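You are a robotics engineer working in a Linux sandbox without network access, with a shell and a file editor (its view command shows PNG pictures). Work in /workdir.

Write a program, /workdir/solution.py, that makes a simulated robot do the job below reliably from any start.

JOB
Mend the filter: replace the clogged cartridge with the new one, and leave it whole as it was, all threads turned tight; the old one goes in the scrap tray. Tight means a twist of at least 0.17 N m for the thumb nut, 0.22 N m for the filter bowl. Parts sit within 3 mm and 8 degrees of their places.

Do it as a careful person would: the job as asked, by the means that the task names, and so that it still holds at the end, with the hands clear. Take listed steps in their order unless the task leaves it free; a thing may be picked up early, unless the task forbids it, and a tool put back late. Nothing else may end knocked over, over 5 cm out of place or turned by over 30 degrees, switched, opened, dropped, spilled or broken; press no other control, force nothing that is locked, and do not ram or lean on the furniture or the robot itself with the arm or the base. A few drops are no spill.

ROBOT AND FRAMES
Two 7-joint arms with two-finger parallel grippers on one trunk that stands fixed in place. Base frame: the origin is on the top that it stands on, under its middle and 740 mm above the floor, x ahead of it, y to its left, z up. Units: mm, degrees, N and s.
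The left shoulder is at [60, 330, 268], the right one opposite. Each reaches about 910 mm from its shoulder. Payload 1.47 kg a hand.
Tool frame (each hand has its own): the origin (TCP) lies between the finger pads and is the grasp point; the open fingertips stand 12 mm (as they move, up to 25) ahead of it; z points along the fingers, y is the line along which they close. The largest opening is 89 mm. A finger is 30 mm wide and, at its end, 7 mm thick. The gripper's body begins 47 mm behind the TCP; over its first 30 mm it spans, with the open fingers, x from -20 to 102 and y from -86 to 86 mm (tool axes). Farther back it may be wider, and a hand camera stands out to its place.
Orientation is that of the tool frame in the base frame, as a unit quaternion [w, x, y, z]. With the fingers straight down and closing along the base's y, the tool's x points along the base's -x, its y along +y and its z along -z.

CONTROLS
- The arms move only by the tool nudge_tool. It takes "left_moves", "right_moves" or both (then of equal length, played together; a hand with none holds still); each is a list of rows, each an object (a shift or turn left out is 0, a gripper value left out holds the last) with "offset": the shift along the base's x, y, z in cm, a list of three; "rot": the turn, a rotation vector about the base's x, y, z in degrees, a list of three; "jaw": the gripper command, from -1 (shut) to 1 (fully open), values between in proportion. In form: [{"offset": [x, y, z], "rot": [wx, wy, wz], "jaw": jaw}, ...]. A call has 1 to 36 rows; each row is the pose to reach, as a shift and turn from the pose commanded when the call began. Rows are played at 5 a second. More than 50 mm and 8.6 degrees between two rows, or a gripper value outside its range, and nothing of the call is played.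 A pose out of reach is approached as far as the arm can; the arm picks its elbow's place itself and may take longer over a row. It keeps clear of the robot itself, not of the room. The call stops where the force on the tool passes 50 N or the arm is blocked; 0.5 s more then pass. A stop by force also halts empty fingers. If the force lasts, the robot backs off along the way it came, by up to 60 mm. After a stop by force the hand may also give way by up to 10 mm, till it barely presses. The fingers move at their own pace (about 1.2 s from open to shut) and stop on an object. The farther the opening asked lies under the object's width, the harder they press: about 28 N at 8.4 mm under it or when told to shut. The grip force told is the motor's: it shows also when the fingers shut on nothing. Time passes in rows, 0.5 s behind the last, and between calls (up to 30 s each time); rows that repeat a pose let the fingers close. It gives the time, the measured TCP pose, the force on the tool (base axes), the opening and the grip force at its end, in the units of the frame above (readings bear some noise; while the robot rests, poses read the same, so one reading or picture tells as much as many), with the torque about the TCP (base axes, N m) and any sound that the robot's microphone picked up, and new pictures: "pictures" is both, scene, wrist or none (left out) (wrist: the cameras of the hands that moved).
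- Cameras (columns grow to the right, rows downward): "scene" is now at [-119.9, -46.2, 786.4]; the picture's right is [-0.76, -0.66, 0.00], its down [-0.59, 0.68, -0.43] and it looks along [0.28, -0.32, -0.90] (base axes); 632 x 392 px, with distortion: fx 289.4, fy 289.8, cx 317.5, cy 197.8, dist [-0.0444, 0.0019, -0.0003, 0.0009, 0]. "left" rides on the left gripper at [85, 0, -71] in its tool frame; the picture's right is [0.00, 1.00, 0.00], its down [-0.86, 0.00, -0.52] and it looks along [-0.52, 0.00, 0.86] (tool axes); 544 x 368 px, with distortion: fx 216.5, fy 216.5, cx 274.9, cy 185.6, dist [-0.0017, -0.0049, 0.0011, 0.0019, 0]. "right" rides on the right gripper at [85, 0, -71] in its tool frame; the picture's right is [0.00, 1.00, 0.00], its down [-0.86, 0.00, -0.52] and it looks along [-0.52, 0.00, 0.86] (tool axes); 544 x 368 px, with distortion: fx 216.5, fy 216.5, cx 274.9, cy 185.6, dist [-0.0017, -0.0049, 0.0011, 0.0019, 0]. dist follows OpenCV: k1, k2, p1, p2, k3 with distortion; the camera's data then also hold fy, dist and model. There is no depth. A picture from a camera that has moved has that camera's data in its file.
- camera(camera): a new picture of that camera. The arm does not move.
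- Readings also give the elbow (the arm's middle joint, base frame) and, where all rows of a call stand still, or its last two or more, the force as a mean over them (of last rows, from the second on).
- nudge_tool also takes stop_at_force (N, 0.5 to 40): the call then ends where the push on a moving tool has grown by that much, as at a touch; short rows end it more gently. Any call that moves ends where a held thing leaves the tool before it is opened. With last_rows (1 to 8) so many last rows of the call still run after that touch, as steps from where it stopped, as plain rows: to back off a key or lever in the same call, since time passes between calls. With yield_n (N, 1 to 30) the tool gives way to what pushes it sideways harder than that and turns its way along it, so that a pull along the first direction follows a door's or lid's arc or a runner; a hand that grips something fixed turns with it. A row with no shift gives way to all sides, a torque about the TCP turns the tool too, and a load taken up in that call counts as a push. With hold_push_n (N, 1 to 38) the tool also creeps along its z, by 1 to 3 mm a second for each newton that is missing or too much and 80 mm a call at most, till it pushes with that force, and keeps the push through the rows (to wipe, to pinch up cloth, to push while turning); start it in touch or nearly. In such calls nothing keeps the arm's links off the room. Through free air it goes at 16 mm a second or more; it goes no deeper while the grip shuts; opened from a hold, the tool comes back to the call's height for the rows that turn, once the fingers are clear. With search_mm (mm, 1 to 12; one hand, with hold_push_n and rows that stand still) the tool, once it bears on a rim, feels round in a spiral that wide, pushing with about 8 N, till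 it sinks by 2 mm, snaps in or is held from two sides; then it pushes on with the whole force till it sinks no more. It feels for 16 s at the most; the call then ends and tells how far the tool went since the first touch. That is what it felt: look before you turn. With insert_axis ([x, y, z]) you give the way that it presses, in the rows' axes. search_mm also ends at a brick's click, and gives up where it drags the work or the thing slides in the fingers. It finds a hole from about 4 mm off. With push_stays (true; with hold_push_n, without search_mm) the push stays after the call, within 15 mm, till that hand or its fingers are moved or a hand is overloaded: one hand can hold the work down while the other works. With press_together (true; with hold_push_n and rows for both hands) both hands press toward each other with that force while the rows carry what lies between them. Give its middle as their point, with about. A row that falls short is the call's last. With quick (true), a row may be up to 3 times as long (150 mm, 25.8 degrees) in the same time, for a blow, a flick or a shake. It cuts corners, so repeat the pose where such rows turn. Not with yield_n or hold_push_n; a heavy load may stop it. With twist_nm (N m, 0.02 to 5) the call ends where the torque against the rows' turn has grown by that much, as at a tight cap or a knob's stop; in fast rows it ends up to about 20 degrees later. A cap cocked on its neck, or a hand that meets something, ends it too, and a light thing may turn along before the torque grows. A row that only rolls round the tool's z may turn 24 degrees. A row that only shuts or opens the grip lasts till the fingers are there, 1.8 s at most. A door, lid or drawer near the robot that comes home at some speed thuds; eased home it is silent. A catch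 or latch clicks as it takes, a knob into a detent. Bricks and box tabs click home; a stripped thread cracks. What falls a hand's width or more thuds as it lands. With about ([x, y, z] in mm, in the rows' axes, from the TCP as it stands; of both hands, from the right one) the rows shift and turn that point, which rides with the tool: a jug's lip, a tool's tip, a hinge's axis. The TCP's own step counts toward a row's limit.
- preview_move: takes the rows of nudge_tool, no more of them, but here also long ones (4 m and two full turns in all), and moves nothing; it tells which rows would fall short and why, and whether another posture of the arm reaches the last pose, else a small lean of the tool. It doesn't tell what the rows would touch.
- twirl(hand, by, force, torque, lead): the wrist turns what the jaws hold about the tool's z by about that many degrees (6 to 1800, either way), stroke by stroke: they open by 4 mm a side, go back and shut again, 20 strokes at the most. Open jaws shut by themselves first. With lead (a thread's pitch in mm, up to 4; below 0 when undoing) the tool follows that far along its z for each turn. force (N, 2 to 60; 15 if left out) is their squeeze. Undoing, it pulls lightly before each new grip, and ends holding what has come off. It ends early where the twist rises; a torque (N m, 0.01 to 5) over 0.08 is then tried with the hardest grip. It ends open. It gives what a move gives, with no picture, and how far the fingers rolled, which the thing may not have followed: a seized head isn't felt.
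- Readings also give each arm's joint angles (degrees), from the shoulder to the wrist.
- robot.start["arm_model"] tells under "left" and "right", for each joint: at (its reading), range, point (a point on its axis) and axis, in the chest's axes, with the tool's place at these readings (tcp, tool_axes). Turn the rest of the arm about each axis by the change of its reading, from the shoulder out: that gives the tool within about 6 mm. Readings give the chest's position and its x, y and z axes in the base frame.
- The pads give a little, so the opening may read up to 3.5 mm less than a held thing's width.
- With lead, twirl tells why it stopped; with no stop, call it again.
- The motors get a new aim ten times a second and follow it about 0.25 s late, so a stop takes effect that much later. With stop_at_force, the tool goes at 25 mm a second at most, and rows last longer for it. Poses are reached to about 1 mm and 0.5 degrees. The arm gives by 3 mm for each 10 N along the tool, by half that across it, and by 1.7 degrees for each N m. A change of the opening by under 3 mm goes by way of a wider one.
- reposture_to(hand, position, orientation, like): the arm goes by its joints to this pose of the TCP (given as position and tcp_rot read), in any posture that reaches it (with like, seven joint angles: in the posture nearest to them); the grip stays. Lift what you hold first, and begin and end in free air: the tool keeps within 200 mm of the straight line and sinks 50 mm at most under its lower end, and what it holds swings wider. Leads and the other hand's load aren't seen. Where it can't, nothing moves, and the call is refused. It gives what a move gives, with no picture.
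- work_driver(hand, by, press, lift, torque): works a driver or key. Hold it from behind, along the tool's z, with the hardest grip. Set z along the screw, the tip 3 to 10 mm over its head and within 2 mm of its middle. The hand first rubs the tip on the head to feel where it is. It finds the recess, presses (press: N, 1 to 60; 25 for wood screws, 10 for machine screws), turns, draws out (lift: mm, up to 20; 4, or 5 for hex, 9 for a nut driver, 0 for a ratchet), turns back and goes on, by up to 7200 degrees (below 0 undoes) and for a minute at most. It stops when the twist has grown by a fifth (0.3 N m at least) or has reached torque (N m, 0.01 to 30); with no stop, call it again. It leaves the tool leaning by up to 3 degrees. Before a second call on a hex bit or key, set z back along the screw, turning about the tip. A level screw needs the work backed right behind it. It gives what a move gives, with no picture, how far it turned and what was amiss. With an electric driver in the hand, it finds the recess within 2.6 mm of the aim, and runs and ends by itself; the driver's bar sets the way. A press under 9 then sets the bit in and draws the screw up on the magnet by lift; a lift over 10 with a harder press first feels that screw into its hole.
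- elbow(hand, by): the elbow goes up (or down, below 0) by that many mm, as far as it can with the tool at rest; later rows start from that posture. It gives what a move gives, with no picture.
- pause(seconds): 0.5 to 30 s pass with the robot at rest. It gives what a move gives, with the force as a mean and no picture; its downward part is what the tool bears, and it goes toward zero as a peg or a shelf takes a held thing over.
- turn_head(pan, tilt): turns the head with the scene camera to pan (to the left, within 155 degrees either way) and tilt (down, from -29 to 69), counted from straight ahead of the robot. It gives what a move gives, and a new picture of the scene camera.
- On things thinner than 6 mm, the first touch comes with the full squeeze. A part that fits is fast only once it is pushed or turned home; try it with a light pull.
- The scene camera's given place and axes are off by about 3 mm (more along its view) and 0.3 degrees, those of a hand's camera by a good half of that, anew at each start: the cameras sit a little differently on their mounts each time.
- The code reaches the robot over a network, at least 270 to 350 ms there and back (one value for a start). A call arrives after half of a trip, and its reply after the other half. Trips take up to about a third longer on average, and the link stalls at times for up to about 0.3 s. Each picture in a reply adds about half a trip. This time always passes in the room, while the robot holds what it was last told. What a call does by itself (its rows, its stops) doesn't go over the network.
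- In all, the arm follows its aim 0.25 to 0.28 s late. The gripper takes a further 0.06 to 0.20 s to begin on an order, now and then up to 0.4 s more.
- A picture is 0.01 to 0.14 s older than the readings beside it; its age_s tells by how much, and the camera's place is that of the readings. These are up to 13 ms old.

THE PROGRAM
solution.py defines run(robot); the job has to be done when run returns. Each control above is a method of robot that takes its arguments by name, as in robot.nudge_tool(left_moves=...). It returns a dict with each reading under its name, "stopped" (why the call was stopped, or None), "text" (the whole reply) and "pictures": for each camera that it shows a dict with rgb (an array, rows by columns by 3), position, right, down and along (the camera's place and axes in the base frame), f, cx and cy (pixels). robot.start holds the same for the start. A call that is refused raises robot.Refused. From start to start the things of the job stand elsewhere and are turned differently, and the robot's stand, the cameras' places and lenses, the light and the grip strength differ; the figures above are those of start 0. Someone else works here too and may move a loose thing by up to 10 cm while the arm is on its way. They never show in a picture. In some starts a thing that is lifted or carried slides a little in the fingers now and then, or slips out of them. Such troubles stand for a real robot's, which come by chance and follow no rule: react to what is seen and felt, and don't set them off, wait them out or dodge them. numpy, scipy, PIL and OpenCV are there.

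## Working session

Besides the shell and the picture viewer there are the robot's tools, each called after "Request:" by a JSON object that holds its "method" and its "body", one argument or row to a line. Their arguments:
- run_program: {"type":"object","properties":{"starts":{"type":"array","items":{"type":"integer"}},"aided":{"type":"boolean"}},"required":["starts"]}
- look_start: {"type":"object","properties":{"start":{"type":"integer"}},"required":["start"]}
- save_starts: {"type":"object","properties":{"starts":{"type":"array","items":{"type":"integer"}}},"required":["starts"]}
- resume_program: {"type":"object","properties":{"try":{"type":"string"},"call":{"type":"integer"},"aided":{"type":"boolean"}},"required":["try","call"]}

Start 0 reads:
t: 0.0
left_position: [317.9, -39.8, 381.0]
left_tcp_rot: [0.0, 0.0, 1.0, 0.0]
left_contact_force: [-0.1, -0.6, -0.2]
left_torque: [-0.02, 0.05, -0.02]
left_gripper_width: 89.1
left_grip_force: 0.0
left_joint angles: [51.0, -4.5, 3.9, 96.8, 0.3, 87.7, -125.2]
left_elbow: [76.8, 304.2, 561.6]
right_position: [345.8, -434.9, 340.5]
right_tcp_rot: [0.0, 0.0, 1.0, 0.0]
right_contact_force: [0.0, 0.0, 0.5]
right_torque: [0.01, 0.02, 0.0]
right_gripper_width: 88.8
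right_grip_force: 0.1
right_joint angles: [-48.7, -36.7, 19.9, 128.5, 11.7, 86.6, 146.8]
right_elbow: [-16.6, -216.8, 533.4]
chest position: [-0.0, -0.0, 267.9]
chest axes: [[1.0, -0.0002, 0.0], [0.0002, 1.0, 0.0], [0.0, 0.0, 1.0]]
head pan, tilt: [-49.1, 64.6]
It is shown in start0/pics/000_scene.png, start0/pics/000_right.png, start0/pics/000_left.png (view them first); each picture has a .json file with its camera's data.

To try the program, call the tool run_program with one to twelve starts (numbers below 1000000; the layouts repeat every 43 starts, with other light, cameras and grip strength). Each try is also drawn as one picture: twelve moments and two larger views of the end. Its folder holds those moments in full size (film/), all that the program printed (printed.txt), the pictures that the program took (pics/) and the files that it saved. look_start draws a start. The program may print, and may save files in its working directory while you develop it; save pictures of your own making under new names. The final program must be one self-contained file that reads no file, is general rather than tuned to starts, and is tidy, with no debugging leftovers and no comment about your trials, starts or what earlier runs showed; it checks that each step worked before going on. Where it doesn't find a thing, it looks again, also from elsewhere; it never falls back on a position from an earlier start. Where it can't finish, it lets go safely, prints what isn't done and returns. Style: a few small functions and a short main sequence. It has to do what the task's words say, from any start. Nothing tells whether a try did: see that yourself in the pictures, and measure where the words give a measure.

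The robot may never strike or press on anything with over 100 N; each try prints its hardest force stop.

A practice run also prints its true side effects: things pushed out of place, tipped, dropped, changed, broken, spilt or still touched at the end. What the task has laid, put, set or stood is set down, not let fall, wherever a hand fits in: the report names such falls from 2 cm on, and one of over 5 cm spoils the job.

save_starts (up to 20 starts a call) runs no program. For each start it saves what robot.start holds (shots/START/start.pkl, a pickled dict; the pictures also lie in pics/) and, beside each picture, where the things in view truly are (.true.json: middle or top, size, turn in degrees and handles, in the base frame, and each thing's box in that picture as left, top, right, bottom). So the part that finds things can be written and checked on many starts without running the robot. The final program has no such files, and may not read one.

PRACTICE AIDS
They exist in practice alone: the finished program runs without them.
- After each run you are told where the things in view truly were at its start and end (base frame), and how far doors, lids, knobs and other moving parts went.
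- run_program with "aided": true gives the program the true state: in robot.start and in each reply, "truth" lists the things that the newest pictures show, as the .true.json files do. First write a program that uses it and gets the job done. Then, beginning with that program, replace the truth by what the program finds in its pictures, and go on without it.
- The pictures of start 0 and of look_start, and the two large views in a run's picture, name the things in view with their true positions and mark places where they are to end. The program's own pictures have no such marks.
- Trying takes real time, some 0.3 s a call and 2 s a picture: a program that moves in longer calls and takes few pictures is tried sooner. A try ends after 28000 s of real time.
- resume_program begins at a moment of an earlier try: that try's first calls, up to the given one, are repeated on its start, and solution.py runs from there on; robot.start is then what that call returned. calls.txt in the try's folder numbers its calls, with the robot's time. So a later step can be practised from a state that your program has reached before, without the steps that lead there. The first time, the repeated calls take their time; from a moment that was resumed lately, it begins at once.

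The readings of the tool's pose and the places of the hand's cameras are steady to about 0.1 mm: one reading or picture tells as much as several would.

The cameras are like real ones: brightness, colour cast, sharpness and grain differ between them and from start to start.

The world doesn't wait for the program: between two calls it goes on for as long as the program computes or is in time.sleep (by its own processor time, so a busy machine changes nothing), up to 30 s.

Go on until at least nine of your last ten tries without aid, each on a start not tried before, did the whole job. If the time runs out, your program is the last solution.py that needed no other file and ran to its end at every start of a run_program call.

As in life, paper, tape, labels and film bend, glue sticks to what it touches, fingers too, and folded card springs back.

```bash
cd /workdir; ls -laR . | head -50; cat start0/pics/*.json; nproc; free -g; python3 -V
```

```text
.:
total 16
drwxr-xr-x  4 agent agent 4096 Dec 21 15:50 .
drwxr-xr-x 22 root  root  4096 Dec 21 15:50 ..
drwxr-xr-x  2 agent agent 4096 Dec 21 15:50 pics
drwxr-xr-x  3 agent agent 4096 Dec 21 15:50 start0

./pics:
total 8
drwxr-xr-x 2 agent agent 4096 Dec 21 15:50 .
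drwxr-xr-x 4 agent agent 4096 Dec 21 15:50 ..

./start0:
total 12
drwxr-xr-x 3 agent agent 4096 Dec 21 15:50 .
drwxr-xr-x 4 agent agent 4096 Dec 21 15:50 ..
drwxr-xr-x 2 agent agent 4096 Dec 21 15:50 pics

./start0/pics:
total 712
drwxr-xr-x 2 agent agent   4096 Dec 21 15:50 .
drwxr-xr-x 3 agent agent   4096 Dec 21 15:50 ..
-rw-r--r-- 1 agent agent    269 Jan  1  1970 000_left.json
-rw-r--r-- 1 agent agent 199525 Jan  1  1970 000_left.png
-rw-r--r-- 1 agent agent    272 Jan  1  1970 000_right.json
-rw-r--r-- 1 agent agent 207157 Jan  1  1970 000_right.png
-rw-r--r-- 1 agent agent    276 Jan  1  1970 000_scene.json
-rw-r--r-- 1 agent agent 296471 Jan  1  1970 000_scene.png
{"position": [233.7, -39.6, 452.0], "right": [0.0011, 1.0, 0.0017], "down": [0.855, -0.0019, 0.5186], "along": [0.5186, 0.0009, -0.855], "f": 216.5, "cx": 274.9, "cy": 185.6, "fy": 216.5, "dist": [-0.0017, -0.0049, 0.0011, 0.0019, 0], "model": "radial", "age_s": 0.128}{"position": [261.5, -434.9, 412.1], "right": [0.0011, 1.0, 0.0016], "down": [0.8551, -0.0017, 0.5184], "along": [0.5184, 0.0007, -0.8551], "f": 216.5, "cx": 274.9, "cy": 185.6, "fy": 216.5, "dist": [-0.0017, -0.0049, 0.0011, 0.0019, 0], "model": "radial", "age_s": 0.104}{"position": [-119.9, -46.2, 786.4], "right": [-0.7555, -0.6551, 0.0], "down": [-0.5919, 0.6826, -0.4286], "along": [0.2808, -0.3238, -0.9035], "f": 289.4, "cx": 317.5, "cy": 197.8, "fy": 289.8, "dist": [-0.0444, 0.0019, -0.0003, 0.0009, 0], "model": "radial", "age_s": 0.129}2
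               total        used        free      shared  buff/cache   available
Mem:               3           0           3           0           0           3
Swap:              0           0           0
Python 3.13.15
```

View /workdir/start0/pics/000_scene.png

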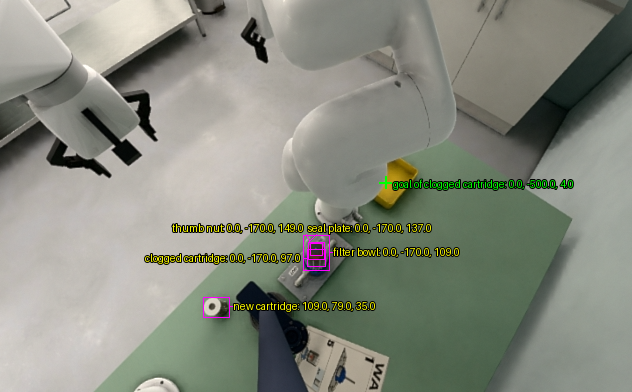

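View /workdir/start0/pics/000_right.png

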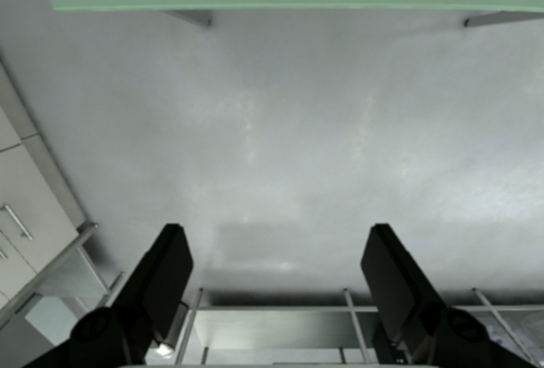

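View /workdir/start0/pics/000_left.png

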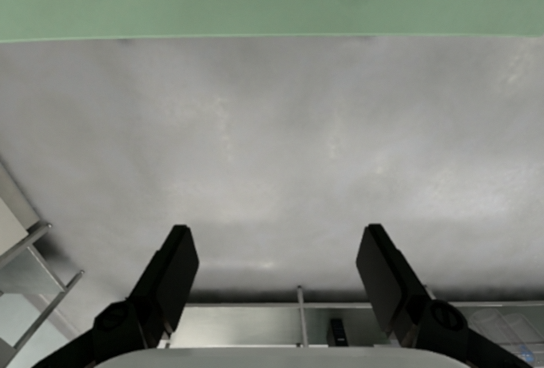

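Request:
{"method": "save_starts", "body": {
  "starts": [0,1,2,3,4,5,6,7,8,9,10,11,12,13,14,15,16,17,18,19]
}}

```text
shots/0: start.pkl, pics/000_scene.true.json, pics/000_right.true.json, pics/000_left.true.json
shots/1: start.pkl, pics/000_scene.true.json, pics/000_right.true.json, pics/000_left.true.json
shots/2: start.pkl, pics/000_scene.true.json, pics/000_right.true.json, pics/000_left.true.json
shots/3: start.pkl, pics/000_scene.true.json, pics/000_right.true.json, pics/000_left.true.json
shots/4: start.pkl, pics/000_scene.true.json, pics/000_right.true.json, pics/000_left.true.json
shots/5: start.pkl, pics/000_scene.true.json, pics/000_right.true.json, pics/000_left.true.json
shots/6: start.pkl, pics/000_scene.true.json, pics/000_right.true.json, pics/000_left.true.json
shots/7: start.pkl, pics/000_scene.true.json, pics/000_right.true.json, pics/000_left.true.json
shots/8: start.pkl, pics/000_scene.true.json, pics/000_right.true.json, pics/000_left.true.json
shots/9: start.pkl, pics/000_scene.true.json, pics/000_right.true.json, pics/000_left.true.json
shots/10: start.pkl, pics/000_scene.true.json, pics/000_right.true.json, pics/000_left.true.json
shots/11: start.pkl, pics/000_scene.true.json, pics/000_right.true.json, pics/000_left.true.json
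shots/12: start.pkl, pics/000_scene.true.json, pics/000_right.true.json, pics/000_left.true.json
shots/13: start.pkl, pics/000_scene.true.json, pics/000_right.true.json, pics/000_left.true.json
shots/14: start.pkl, pics/000_scene.true.json, pics/000_right.true.json, pics/000_left.true.json
shots/15: start.pkl, pics/000_scene.true.json, pics/000_right.true.json, pics/000_left.true.json
shots/16: start.pkl, pics/000_scene.true.json, pics/000_right.true.json, pics/000_left.true.json
shots/17: start.pkl, pics/000_scene.true.json, pics/000_right.true.json, pics/000_left.true.json
shots/18: start.pkl, pics/000_scene.true.json, pics/000_right.true.json, pics/000_left.true.json
shots/19: start.pkl, pics/000_scene.true.json, pics/000_right.true.json, pics/000_left.true.json
```

Request:
{"method": "look_start", "body": {
  "start": 1
}}

```text
t: 0.0
left_position: [320.7, 404.0, 370.0]
left_tcp_rot: [0.0, 0.0, 1.0, 0.0]
left_contact_force: [-0.8, -0.5, -0.5]
left_torque: [-0.02, 0.01, -0.02]
left_gripper_width: 88.7
left_grip_force: 0.0
left_joint angles: [-52.0, -43.8, 21.6, 126.7, 14.8, 94.9, 145.2]
left_elbow: [-27.5, 186.3, 513.2]
right_position: [318.0, 38.5, 427.7]
right_tcp_rot: [0.0, 0.0, 1.0, 0.0]
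right_contact_force: [0.3, -0.1, 0.1]
right_torque: [-0.02, -0.04, 0.02]
right_gripper_width: 88.8
right_grip_force: 0.1
right_joint angles: [49.0, -2.2, 5.8, 86.4, 0.2, 95.8, -125.2]
right_elbow: [81.4, -294.1, 559.5]
chest position: [-0.1, -0.0, 267.8]
chest axes: [[1.0, -0.0002, 0.0], [0.0002, 1.0, 0.0], [0.0, 0.0, 1.0]]
pictures: runs/002_start1/pics/000_scene.png, runs/002_start1/pics/000_right.png, runs/002_start1/pics/000_left.png
```

Request:
{"method": "save_starts", "body": {
  "starts": [20,21,22,23,24,25,26,27,28,29]
}}

```text
shots/20: start.pkl, pics/000_scene.true.json, pics/000_right.true.json, pics/000_left.true.json
shots/21: start.pkl, pics/000_scene.true.json, pics/000_right.true.json, pics/000_left.true.json
shots/22: start.pkl, pics/000_scene.true.json, pics/000_right.true.json, pics/000_left.true.json
shots/23: start.pkl, pics/000_scene.true.json, pics/000_right.true.json, pics/000_left.true.json
shots/24: start.pkl, pics/000_scene.true.json, pics/000_right.true.json, pics/000_left.true.json
shots/25: start.pkl, pics/000_scene.true.json, pics/000_right.true.json, pics/000_left.true.json
shots/26: start.pkl, pics/000_scene.true.json, pics/000_right.true.json, pics/000_left.true.json
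shots/27: start.pkl, pics/000_scene.true.json, pics/000_right.true.json, pics/000_left.true.json
shots/28: start.pkl, pics/000_scene.true.json, pics/000_right.true.json, pics/000_left.true.json
shots/29: start.pkl, pics/000_scene.true.json, pics/000_right.true.json, pics/000_left.true.json
```

```bash
cd /workdir; cat shots/0/pics/000_scene.true.json; echo; python3 -c "
import pickle
d=pickle.load(open('shots/0/start.pkl','rb'))
for k,v in d.items():
    if k=='pictures':
        for c,p in v.items(): print(c,{a:(b if a!='rgb' else b.shape) for a,b in p.items()})
    else: print(k,':',v)
"
```

```text
{"time_s": 0.0, "things": [{"name": "new cartridge", "centre": [109.0, 79.0, 35.0], "size": [40.0, 40.0, 70.0], "yaw": 99.0, "tilt": 0, "foot_top_z": [0.0, 70.0], "box": [203, 297, 229, 317]}, {"name": "seal plate", "centre": [0.0, -170.0, 137.0], "size": [37.0, 37.0, 11.0], "yaw": 90.0, "tilt": 0, "foot_top_z": [132.0, 143.0], "box": [308, 242, 324, 259]}, {"name": "thumb nut", "centre": [0.0, -170.0, 149.0], "size": [25.0, 25.0, 13.0], "yaw": 90.0, "tilt": 0, "foot_top_z": [143.0, 156.0], "box": [310, 243, 322, 255]}, {"name": "filter bowl", "centre": [0.0, -170.0, 109.0], "size": [57.0, 57.0, 118.0], "yaw": 90.0, "tilt": 0, "foot_top_z": [50.0, 168.0], "box": [303, 235, 329, 270]}, {"name": "clogged cartridge", "centre": [0.0, -170.0, 97.0], "size": [40.0, 40.0, 70.0], "yaw": 90.0, "tilt": 0, "foot_top_z": [62.0, 132.0], "box": [307, 249, 325, 266]}, {"name": "scrap tray", "top": [0.0, -500.0, 4.0], "size": [140.0, 110.0], "yaw": 90.0}]}
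stopped : None
text : t: 0.0
left_position: [317.9, -39.8, 381.0]
left_tcp_rot: [0.0, 0.0, 1.0, 0.0]
left_contact_force: [-0.1, -0.6, -0.2]
left_torque: [-0.02, 0.05, -0.02]
left_gripper_width: 89.1
left_grip_force: 0.0
left_joint angles: [51.0, -4.5, 3.9, 96.8, 0.3, 87.7, -125.2]
left_elbow: [76.8, 304.2, 561.6]
right_position: [345.8, -434.9, 340.5]
right_tcp_rot: [0.0, 0.0, 1.0, 0.0]
right_contact_force: [0.0, 0.0, 0.5]
right_torque: [0.01, 0.02, 0.0]
right_gripper_width: 88.8
right_grip_force: 0.1
right_joint angles: [-48.7, -36.7, 19.9, 128.5, 11.7, 86.6, 146.8]
right_elbow: [-16.6, -216.8, 533.4]
chest position: [-0.0, -0.0, 267.9]
chest axes: [[1.0, -0.0002, 0.0], [0.0002, 1.0, 0.0], [0.0, 0.0, 1.0]]
head pan, tilt: [-49.1, 64.6]
t : 0.0
left_position : [317.9, -39.8, 381.0]
left_tcp_rot : [0.0, 0.0, 1.0, 0.0]
left_contact_force : [-0.1, -0.6, -0.2]
left_torque : [-0.02, 0.05, -0.02]
left_gripper_width : 89.1
left_grip_force : 0.0
left_joint angles : [51.0, -4.5, 3.9, 96.8, 0.3, 87.7, -125.2]
left_elbow : [76.8, 304.2, 561.6]
right_position : [345.8, -434.9, 340.5]
right_tcp_rot : [0.0, 0.0, 1.0, 0.0]
right_contact_force : [0.0, 0.0, 0.5]
right_torque : [0.01, 0.02, 0.0]
right_gripper_width : 88.8
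right_grip_force : 0.1
right_joint angles : [-48.7, -36.7, 19.9, 128.5, 11.7, 86.6, 146.8]
right_elbow : [-16.6, -216.8, 533.4]
chest position : [-0.0, -0.0, 267.9]
chest axes : [[1.0, -0.0002, 0.0], [0.0002, 1.0, 0.0], [0.0, 0.0, 1.0]]
head pan, tilt : [-49.1, 64.6]
scene {'position': array([-119.9,  -46.2,  786.4]), 'right': array([-0.7555, -0.6551,  0.    ]), 'down': array([-0.5919,  0.6826, -0.4286]), 'along': array([ 0.2808, -0.3238, -0.9035]), 'f': 289.4, 'cx': 317.5, 'cy': 197.8, 'fy': 289.8, 'dist': array([-0.0444,  0.0019, -0.0003,  0.0009,  0.    ]), 'model': 'radial', 'age_s': 0.129, 'rgb': (392, 632, 3)}
right {'position': array([ 261.5, -434.9,  412.1]), 'right': array([0.0011, 1.    , 0.0016]), 'down': array([ 0.8551, -0.0017,  0.5184]), 'along': array([ 5.184e-01,  7.000e-04, -8.551e-01]), 'f': 216.5, 'cx': 274.9, 'cy': 185.6, 'fy': 216.5, 'dist': array([-0.0017, -0.0049,  0.0011,  0.0019,  0.    ]), 'model': 'radial', 'age_s': 0.104, 'rgb': (368, 544, 3)}
left {'position': array([233.7, -39.6, 452. ]), 'right': array([0.0011, 1.    , 0.0017]), 'down': array([ 0.855 , -0.0019,  0.5186]), 'along': array([ 0.5186,  0.0009, -0.855 ]), 'f': 216.5, 'cx': 274.9, 'cy': 185.6, 'fy': 216.5, 'dist': array([-0.0017, -0.0049,  0.0011,  0.0019,  0.    ]), 'model': 'radial', 'age_s': 0.128, 'rgb': (368, 544, 3)}
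arm_model : {'left': {'at': [50.97, -4.48, 3.9, 96.76, 0.3, 87.71, -125.16], 'range': [[-175.0, 175.0], [-116.0, 118.0], [-175.0, 175.0], [-3.0, 181.0], [-175.0, 175.0], [-95.0, 178.0], [-175.0, 175.0]], 'point': [[60.0, 330.0, 0.0], [60.0, 330.0, 0.0], [45.6, 347.8, 292.1], [75.7, 305.0, 296.2], [274.2, 22.4, 360.0], [274.2, 22.4, 360.0], [317.9, -39.8, 263.0]], 'axis': [[0.0, 0.0, -1.0], [0.7768, 0.6297, 0.0], [0.0492, -0.0607, -0.9969], [0.8178, 0.5755, 0.0053], [-0.5752, 0.817, 0.0399], [0.8177, 0.5757, 0.0001], [-0.0001, 0.0, 1.0]], 'slides': [False, False, False, False, False, False, False], 'tcp': [317.9, -39.8, 113.2], 'tool_axes': [[-1.0, 0.0002, -0.0001], [0.0002, 1.0, 0.0], [0.0001, 0.0, -1.0]]}, 'right': {'at': [-48.68, -36.7, 19.89, 128.54, 11.74, 86.57, 146.79], 'range': [[-175.0, 175.0], [-116.0, 118.0], [-175.0, 175.0], [-3.0, 181.0], [-175.0, 175.0], [-95.0, 178.0], [-175.0, 175.0]], 'point': [[60.0, -330.0, 0.0], [60.0, -330.0, 0.0], [-55.6, -198.5, 235.0], [-16.1, -216.4, 264.5], [282.4, -393.0, 319.7], [282.4, -393.0, 319.7], [346.0, -434.7, 222.7]], 'axis': [[0.0, 0.0, 1.0], [0.7511, 0.6602, 0.0], [-0.3946, 0.4488, 0.8018], [0.5262, 0.8257, -0.2033], [0.835, -0.5469, -0.06], [0.5479, 0.8365, -0.0001], [-0.0001, 0.0, -1.0]], 'slides': [False, False, False, False, False, False, False], 'tcp': [345.9, -434.7, 72.9], 'tool_axes': [[-1.0, 0.0002, 0.0001], [0.0002, 1.0, 0.0], [-0.0001, 0.0, -1.0]]}}
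```

View /workdir/runs/002_start1/pics/000_scene.png

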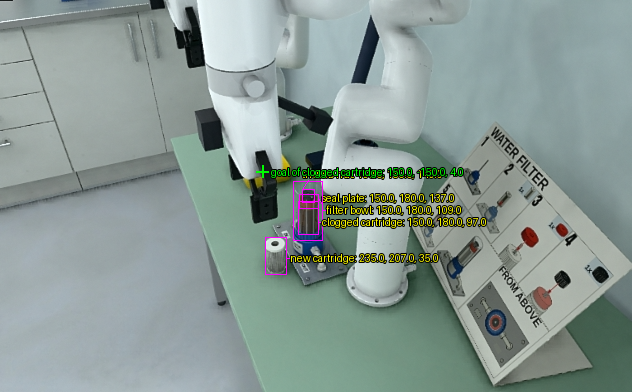

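```bash
cd /workdir; cat > ov.py <<'E'
import pickle,json,numpy as np,cv2,glob
ims=[]
for s in range(30):
    d=pickle.load(open(f'shots/{s}/start.pkl','rb'))
    p=d['pictures']['scene']
    T={}
    for c in ['scene','left','right']:
        for t in json.load(open(f'shots/{s}/pics/000_{c}.true.json'))['things']: T[t['name']]=t
    g=lambda n:(T[n].get('centre',T[n].get('top')),T[n]['yaw'],T[n]['size']) if n in T else None
    print(s,'cam',p['position'],d.get('head pan, tilt'),p['rgb'].shape,p['f'],'L',d['left_position'],'R',d['right_position'])
    print('    bowl',g('filter bowl'),'new',g('new cartridge'),'tray',g('scrap tray'), [n for n in T if n not in ('filter bowl','new cartridge','scrap tray','seal plate','thumb nut','clogged cartridge')])
    print('    ',g('seal plate'),g('thumb nut'),g('clogged cartridge'))
    im=cv2.resize(p['rgb'][:,:,::-1],(632,392)).copy()
    cv2.putText(im,str(s),(5,25),0,1,(0,0,255),2)
    ims.append(im)
for k in range(0,30,6):
    cv2.imwrite(f'ov{k//6}.png',np.vstack([np.hstack(ims[k+i:k+i+2]) for i in (0,2,4)]))
E
python3 ov.py
```

```text
0 cam [-119.9  -46.2  786.4] [-49.1, 64.6] (392, 632, 3) 289.4 L [317.9, -39.8, 381.0] R [345.8, -434.9, 340.5]
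    bowl ([0.0, -170.0, 109.0], 90.0, [57.0, 57.0, 118.0]) new ([109.0, 79.0, 35.0], 99.0, [40.0, 40.0, 70.0]) tray ([0.0, -500.0, 4.0], 90.0, [140.0, 110.0]) []
     ([0.0, -170.0, 137.0], 90.0, [37.0, 37.0, 11.0]) ([0.0, -170.0, 149.0], 90.0, [25.0, 25.0, 13.0]) ([0.0, -170.0, 97.0], 90.0, [40.0, 40.0, 70.0])
1 cam [446.7 895.9 749.6] None (392, 632, 3) 479.1 L [320.7, 404.0, 370.0] R [318.0, 38.5, 427.7]
    bowl ([150.0, 180.0, 109.0], 90.0, [57.0, 57.0, 118.0]) new ([235.0, 207.0, 35.0], 140.0, [40.0, 40.0, 70.0]) tray ([150.0, -150.0, 4.0], 90.0, [140.0, 110.0]) []
     ([150.0, 180.0, 137.0], 90.0, [37.0, 37.0, 11.0]) ([150.0, 180.0, 149.0], 90.0, [25.0, 25.0, 13.0]) ([150.0, 180.0, 97.0], 90.0, [40.0, 40.0, 70.0])
2 cam [ 901.6 1443.  1173. ] None (392, 632, 3) 502.2 L [310.9, 467.5, 433.3] R [389.2, 42.5, 354.3]
    bowl ([150.0, 180.0, 109.0], 90.0, [57.0, 57.0, 118.0]) new ([260.0, 313.0, 35.0], -37.0, [40.0, 40.0, 70.0]) tray ([150.0, -150.0, 4.0], 90.0, [140.0, 110.0]) []
     ([150.0, 180.0, 137.0], 90.0, [37.0, 37.0, 11.0]) ([150.0, 180.0, 149.0], 90.0, [25.0, 25.0, 13.0]) ([150.0, 180.0, 97.0], 90.0, [40.0, 40.0, 70.0])
3 cam [-709.3  907.7  875.4] None (392, 632, 3) 502.2 L [375.6, 433.2, 335.8] R [390.6, 27.5, 409.3]
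    bowl ([100.0, 170.0, 109.0], -90.0, [57.0, 57.0, 118.0]) new ([121.0, 7.0, 35.0], -127.0, [40.0, 40.0, 70.0]) tray ([100.0, 500.0, 20.0], -90.0, [150.0, 120.0, 40.0]) ['leaflet']
     ([100.0, 170.0, 137.0], -90.0, [37.0, 37.0, 11.0]) ([100.0, 170.0, 149.0], -90.0, [25.0, 25.0, 13.0]) ([100.0, 170.0, 97.0], -90.0, [40.0, 40.0, 70.0])
4 cam [ 335.8 -210.5 1158.4] None (392, 632, 3) 502.2 L [387.6, -55.7, 314.1] R [400.2, -430.8, 391.6]
    bowl ([0.0, -170.0, 109.0], 90.0, [57.0, 57.0, 118.0]) new ([110.0, 130.0, 35.0], 69.0, [40.0, 40.0, 70.0]) tray None []
     ([0.0, -170.0, 137.0], 90.0, [37.0, 37.0, 11.0]) ([0.0, -170.0, 149.0], 90.0, [25.0, 25.0, 13.0]) ([0.0, -170.0, 97.0], 90.0, [40.0, 40.0, 70.0])
5 cam [686.1 252.8 939.2] None (392, 632, 3) 476.9 L [390.9, -23.2, 378.1] R [224.4, -321.0, 363.5]
    bowl ([350.0, -220.0, 109.0], 90.0, [57.0, 57.0, 118.0]) new ([416.0, -52.0, 35.0], 163.0, [40.0, 40.0, 70.0]) tray ([350.0, -550.0, 20.0], 90.0, [150.0, 120.0, 40.0]) ['leaflet']
     ([350.0, -220.0, 137.0], 90.0, [37.0, 37.0, 11.0]) ([350.0, -220.0, 149.0], 90.0, [25.0, 25.0, 13.0]) ([350.0, -220.0, 97.0], 90.0, [40.0, 40.0, 70.0])
6 cam [ 399.   -87.6 1163.8] None (392, 632, 3) 502.2 L [391.6, -3.2, 403.4] R [341.4, -405.9, 393.4]
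    bowl ([0.0, -170.0, 109.0], 90.0, [57.0, 57.0, 118.0]) new ([132.0, -82.0, 35.0], -101.0, [40.0, 40.0, 70.0]) tray ([0.0, -500.0, 4.0], 90.0, [140.0, 110.0]) []
     ([0.0, -170.0, 137.0], 90.0, [37.0, 37.0, 11.0]) ([0.0, -170.0, 149.0], 90.0, [25.0, 25.0, 13.0]) ([0.0, -170.0, 97.0], 90.0, [40.0, 40.0, 70.0])
7 cam [-482.7  604.   826.5] None (392, 632, 3) 469.5 L [400.3, 444.6, 359.3] R [390.9, 23.2, 427.0]
    bowl ([100.0, 170.0, 109.0], -90.0, [57.0, 57.0, 118.0]) new ([61.0, -75.0, 35.0], 86.0, [40.0, 40.0, 70.0]) tray ([100.0, 500.0, 4.0], -90.0, [140.0, 110.0]) ['leaflet']
     ([100.0, 170.0, 137.0], -90.0, [37.0, 37.0, 11.0]) ([100.0, 170.0, 149.0], -90.0, [25.0, 25.0, 13.0]) ([100.0, 170.0, 97.0], -90.0, [40.0, 40.0, 70.0])
8 cam [ 405.1  -67.3 1113.6] None (392, 632, 3) 353.7 L [400.6, 503.4, 420.7] R [318.4, 36.3, 367.3]
    bowl ([150.0, 180.0, 109.0], 90.0, [57.0, 57.0, 118.0]) new ([210.0, 358.0, 35.0], -82.0, [40.0, 40.0, 70.0]) tray ([150.0, -150.0, 20.0], 90.0, [150.0, 120.0, 40.0]) []
     None ([150.0, 180.0, 149.0], 90.0, [25.0, 25.0, 13.0]) ([150.0, 180.0, 97.0], 90.0, [40.0, 40.0, 70.0])
9 cam [767.8 846.7 935.4] None (392, 632, 3) 502.2 L [389.7, -37.2, 314.1] R [308.9, -442.1, 393.2]
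    bowl ([0.0, -170.0, 109.0], 90.0, [57.0, 57.0, 118.0]) new ([77.0, -106.0, 35.0], -66.0, [40.0, 40.0, 70.0]) tray None []
     ([0.0, -170.0, 137.0], 90.0, [37.0, 37.0, 11.0]) ([0.0, -170.0, 149.0], 90.0, [25.0, 25.0, 13.0]) ([0.0, -170.0, 97.0], 90.0, [40.0, 40.0, 70.0])
10 cam [1643.6 2207.8  686.3] None (392, 632, 3) 502.2 L [314.5, -61.7, 413.6] R [441.7, -470.8, 405.5]
    bowl ([100.0, -170.0, 109.0], 90.0, [57.0, 57.0, 118.0]) new ([174.0, -267.0, 35.0], 126.0, [40.0, 40.0, 70.0]) tray None []
     None None ([100.0, -170.0, 97.0], 90.0, [40.0, 40.0, 70.0])
11 cam [-114.7  -46.   789.5] [-45.4, 61.8] (392, 632, 3) 329.4 L [391.7, -2.0, 425.1] R [306.4, -452.9, 411.9]
    bowl ([0.0, -170.0, 109.0], 90.0, [57.0, 57.0, 118.0]) new ([100.0, -153.0, 35.0], -53.0, [40.0, 40.0, 70.0]) tray None []
     ([0.0, -170.0, 137.0], 90.0, [37.0, 37.0, 11.0]) ([0.0, -170.0, 149.0], 90.0, [25.0, 25.0, 13.0]) ([0.0, -170.0, 97.0], 90.0, [40.0, 40.0, 70.0])
12 cam [ 547.9 -181.3 1142.6] None (392, 632, 3) 502.2 L [390.0, -34.1, 334.6] R [378.5, -546.6, 394.5]
    bowl ([150.0, -220.0, 109.0], 90.0, [57.0, 57.0, 118.0]) new ([207.0, -50.0, 35.0], -54.0, [40.0, 40.0, 70.0]) tray ([150.0, -550.0, 20.0], 90.0, [150.0, 120.0, 40.0]) []
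     ([150.0, -220.0, 137.0], 90.0, [37.0, 37.0, 11.0]) ([150.0, -220.0, 149.0], 90.0, [25.0, 25.0, 13.0]) ([150.0, -220.0, 97.0], 90.0, [40.0, 40.0, 70.0])
13 cam [716.1 689.  840.3] None (392, 632, 3) 502.2 L [321.0, 403.4, 430.5] R [315.1, 58.6, 421.9]
    bowl ([150.0, 180.0, 109.0], 90.0, [57.0, 57.0, 118.0]) new ([257.0, 234.0, 35.0], -32.0, [40.0, 40.0, 70.0]) tray ([150.0, -150.0, 4.0], 90.0, [140.0, 110.0]) []
     ([150.0, 180.0, 137.0], 90.0, [37.0, 37.0, 11.0]) ([150.0, 180.0, 149.0], 90.0, [25.0, 25.0, 13.0]) ([150.0, 180.0, 97.0], 90.0, [40.0, 40.0, 70.0])
14 cam [-712.7 -814.4 1373. ] None (392, 632, 3) 502.2 L [325.1, 416.3, 364.0] R [318.0, 38.5, 366.4]
    bowl ([150.0, 220.0, 109.0], -90.0, [57.0, 57.0, 118.0]) new ([127.0, -7.0, 35.0], 57.0, [40.0, 40.0, 70.0]) tray ([150.0, 550.0, 20.0], -90.0, [150.0, 120.0, 40.0]) ['leaflet']
     ([150.0, 220.0, 137.0], -90.0, [37.0, 37.0, 11.0]) ([150.0, 220.0, 149.0], -90.0, [25.0, 25.0, 13.0]) ([150.0, 220.0, 97.0], -90.0, [40.0, 40.0, 70.0])
15 cam [-94.6 -14.6 791.9] [-12.6, 59.7] (392, 632, 3) 309.2 L [391.5, -5.1, 436.6] R [365.4, -557.4, 434.8]
    bowl ([150.0, -180.0, 109.0], -90.0, [57.0, 57.0, 118.0]) new ([224.0, -450.0, 35.0], -77.0, [40.0, 40.0, 70.0]) tray ([150.0, 150.0, 4.0], -90.0, [140.0, 110.0]) ['leaflet']
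     ([150.0, -180.0, 137.0], -90.0, [37.0, 37.0, 11.0]) ([150.0, -180.0, 149.0], -90.0, [25.0, 25.0, 13.0]) ([150.0, -180.0, 97.0], -90.0, [40.0, 40.0, 70.0])
16 cam [-105.9  -12.3  781.8] [-12.8, 69.1] (392, 632, 3) 302.2 L [462.3, -15.9, 336.8] R [356.8, -409.3, 335.6]
    bowl ([150.0, -180.0, 109.0], -90.0, [57.0, 57.0, 118.0]) new ([254.0, -229.0, 35.0], -178.0, [40.0, 40.0, 70.0]) tray ([150.0, 150.0, 4.0], -90.0, [140.0, 110.0]) ['leaflet']
     ([150.0, -180.0, 137.0], -90.0, [37.0, 37.0, 11.0]) ([150.0, -180.0, 149.0], -90.0, [25.0, 25.0, 13.0]) ([150.0, -180.0, 97.0], -90.0, [40.0, 40.0, 70.0])
17 cam [-509.2 -192.1  675.4] None (392, 632, 3) 498.9 L [374.3, 504.2, 435.8] R [391.6, 14.2, 388.1]
    bowl ([100.0, 170.0, 109.0], -90.0, [57.0, 57.0, 118.0]) new ([109.0, -86.0, 35.0], 27.0, [40.0, 40.0, 70.0]) tray ([100.0, 500.0, 4.0], -90.0, [140.0, 110.0]) ['leaflet']
     ([100.0, 170.0, 137.0], -90.0, [37.0, 37.0, 11.0]) ([100.0, 170.0, 149.0], -90.0, [25.0, 25.0, 13.0]) ([100.0, 170.0, 97.0], -90.0, [40.0, 40.0, 70.0])
18 cam [-105.3   35.7  790.3] [33.1, 61.1] (392, 632, 3) 341.1 L [338.2, 504.6, 418.8] R [462.1, 25.1, 344.4]
    bowl ([100.0, 170.0, 109.0], -90.0, [57.0, 57.0, 118.0]) new ([122.0, -12.0, 35.0], 177.0, [40.0, 40.0, 70.0]) tray None ['leaflet']
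     ([100.0, 170.0, 137.0], -90.0, [37.0, 37.0, 11.0]) ([100.0, 170.0, 149.0], -90.0, [25.0, 25.0, 13.0]) ([100.0, 170.0, 97.0], -90.0, [40.0, 40.0, 70.0])
19 cam [-446.3  723.1  905.2] None (392, 632, 3) 502.2 L [390.0, -33.6, 314.0] R [383.3, -513.4, 336.4]
    bowl ([150.0, -180.0, 109.0], -90.0, [57.0, 57.0, 118.0]) new ([220.0, -330.0, 35.0], -151.0, [40.0, 40.0, 70.0]) tray ([150.0, 150.0, 20.0], -90.0, [150.0, 120.0, 40.0]) ['leaflet']
     ([150.0, -180.0, 137.0], -90.0, [37.0, 37.0, 11.0]) ([150.0, -180.0, 149.0], -90.0, [25.0, 25.0, 13.0]) ([150.0, -180.0, 97.0], -90.0, [40.0, 40.0, 70.0])
20 cam [-1967.1 -1759.2   968.2] None (392, 632, 3) 502.2 L [389.6, -38.8, 313.9] R [349.0, -371.2, 411.5]
    bowl ([150.0, -180.0, 109.0], -90.0, [57.0, 57.0, 118.0]) new ([71.0, -102.0, 35.0], 161.0, [40.0, 40.0, 70.0]) tray ([150.0, 150.0, 20.0], -90.0, [150.0, 120.0, 40.0]) ['leaflet']
     None None ([150.0, -180.0, 97.0], -90.0, [40.0, 40.0, 70.0])
21 cam [-336.8  309.9  880.9] None (392, 632, 3) 417.0 L [317.6, -43.3, 370.8] R [304.8, -429.5, 418.2]
    bowl ([150.0, -180.0, 109.0], -90.0, [57.0, 57.0, 118.0]) new ([218.0, -302.0, 35.0], -95.0, [40.0, 40.0, 70.0]) tray ([150.0, 150.0, 20.0], -90.0, [150.0, 120.0, 40.0]) ['leaflet']
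     ([150.0, -180.0, 137.0], -90.0, [37.0, 37.0, 11.0]) ([150.0, -180.0, 149.0], -90.0, [25.0, 25.0, 13.0]) ([150.0, -180.0, 97.0], -90.0, [40.0, 40.0, 70.0])
22 cam [-107.8   -9.   780.1] [-9.8, 70.9] (392, 632, 3) 334.0 L [404.3, 501.6, 419.1] R [318.7, 32.9, 405.9]
    bowl ([150.0, 180.0, 109.0], 90.0, [57.0, 57.0, 118.0]) new ([149.0, 42.0, 35.0], 76.0, [40.0, 40.0, 70.0]) tray ([150.0, -150.0, 4.0], 90.0, [140.0, 110.0]) []
     ([150.0, 180.0, 137.0], 90.0, [37.0, 37.0, 11.0]) ([150.0, 180.0, 149.0], 90.0, [25.0, 25.0, 13.0]) ([150.0, 180.0, 97.0], 90.0, [40.0, 40.0, 70.0])
23 cam [ -95.6 -269.6  979.4] None (392, 632, 3) 448.0 L [352.8, 437.1, 400.4] R [388.2, 51.7, 351.0]
    bowl ([150.0, 220.0, 109.0], -90.0, [57.0, 57.0, 118.0]) new ([110.0, 92.0, 35.0], 147.0, [40.0, 40.0, 70.0]) tray None ['leaflet']
     ([150.0, 220.0, 137.0], -90.0, [37.0, 37.0, 11.0]) ([150.0, 220.0, 149.0], -90.0, [25.0, 25.0, 13.0]) ([150.0, 220.0, 97.0], -90.0, [40.0, 40.0, 70.0])
24 cam [ 708.2  639.7 1038.6] None (392, 632, 3) 502.2 L [391.5, -1.0, 380.2] R [391.5, -454.4, 405.9]
    bowl ([200.0, -220.0, 109.0], 90.0, [57.0, 57.0, 118.0]) new ([126.0, 69.0, 35.0], -173.0, [40.0, 40.0, 70.0]) tray ([200.0, -550.0, 20.0], 90.0, [150.0, 120.0, 40.0]) []
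     ([200.0, -220.0, 137.0], 90.0, [37.0, 37.0, 11.0]) ([200.0, -220.0, 149.0], 90.0, [25.0, 25.0, 13.0]) ([200.0, -220.0, 97.0], 90.0, [40.0, 40.0, 70.0])
25 cam [1134.9 -636.3  933.5] None (392, 632, 3) 502.2 L [388.8, -46.9, 314.2] R [394.0, -474.0, 356.4]
    bowl ([50.0, -170.0, 109.0], 90.0, [57.0, 57.0, 118.0]) new ([140.0, -151.0, 35.0], -127.0, [40.0, 40.0, 70.0]) tray ([50.0, -500.0, 4.0], 90.0, [140.0, 110.0]) []
     ([50.0, -170.0, 137.0], 90.0, [37.0, 37.0, 11.0]) ([50.0, -170.0, 149.0], 90.0, [25.0, 25.0, 13.0]) ([50.0, -170.0, 97.0], 90.0, [40.0, 40.0, 70.0])
26 cam [-108.4    7.1  779.5] [7.8, 71.7] (392, 632, 3) 295.8 L [391.2, -19.6, 393.1] R [371.0, -548.0, 394.2]
    bowl ([150.0, -180.0, 109.0], -90.0, [57.0, 57.0, 118.0]) new ([67.0, -128.0, 35.0], 34.0, [40.0, 40.0, 70.0]) tray ([150.0, 150.0, 4.0], -90.0, [140.0, 110.0]) ['leaflet']
     ([150.0, -180.0, 137.0], -90.0, [37.0, 37.0, 11.0]) ([150.0, -180.0, 149.0], -90.0, [25.0, 25.0, 13.0]) ([150.0, -180.0, 97.0], -90.0, [40.0, 40.0, 70.0])
27 cam [ 513.  -175.2 1138. ] None (392, 632, 3) 502.2 L [319.7, -21.7, 443.7] R [416.6, -488.2, 416.8]
    bowl ([0.0, -170.0, 109.0], 90.0, [57.0, 57.0, 118.0]) new ([48.0, 91.0, 35.0], -1.0, [40.0, 40.0, 70.0]) tray ([0.0, -500.0, 4.0], 90.0, [140.0, 110.0]) []
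     ([0.0, -170.0, 137.0], 90.0, [37.0, 37.0, 11.0]) ([0.0, -170.0, 149.0], 90.0, [25.0, 25.0, 13.0]) ([0.0, -170.0, 97.0], 90.0, [40.0, 40.0, 70.0])
28 cam [ 536.5  -65.5 1102.6] None (392, 632, 3) 502.2 L [462.9, -2.5, 361.7] R [312.5, -418.5, 395.4]
    bowl ([0.0, -170.0, 109.0], 90.0, [57.0, 57.0, 118.0]) new ([119.0, -108.0, 35.0], -162.0, [40.0, 40.0, 70.0]) tray ([0.0, -500.0, 4.0], 90.0, [140.0, 110.0]) []
     ([0.0, -170.0, 137.0], 90.0, [37.0, 37.0, 11.0]) ([0.0, -170.0, 149.0], 90.0, [25.0, 25.0, 13.0]) ([0.0, -170.0, 97.0], 90.0, [40.0, 40.0, 70.0])
29 cam [-114.8  -25.9  779.5] [-29.8, 71.6] (392, 632, 3) 273.6 L [390.3, -30.2, 314.0] R [337.9, -405.3, 410.0]
    bowl ([0.0, -170.0, 109.0], 90.0, [57.0, 57.0, 118.0]) new ([155.0, 113.0, 35.0], -86.0, [40.0, 40.0, 70.0]) tray ([0.0, -500.0, 4.0], 90.0, [140.0, 110.0]) []
     ([0.0, -170.0, 137.0], 90.0, [37.0, 37.0, 11.0]) ([0.0, -170.0, 149.0], 90.0, [25.0, 25.0, 13.0]) ([0.0, -170.0, 97.0], 90.0, [40.0, 40.0, 70.0])
```

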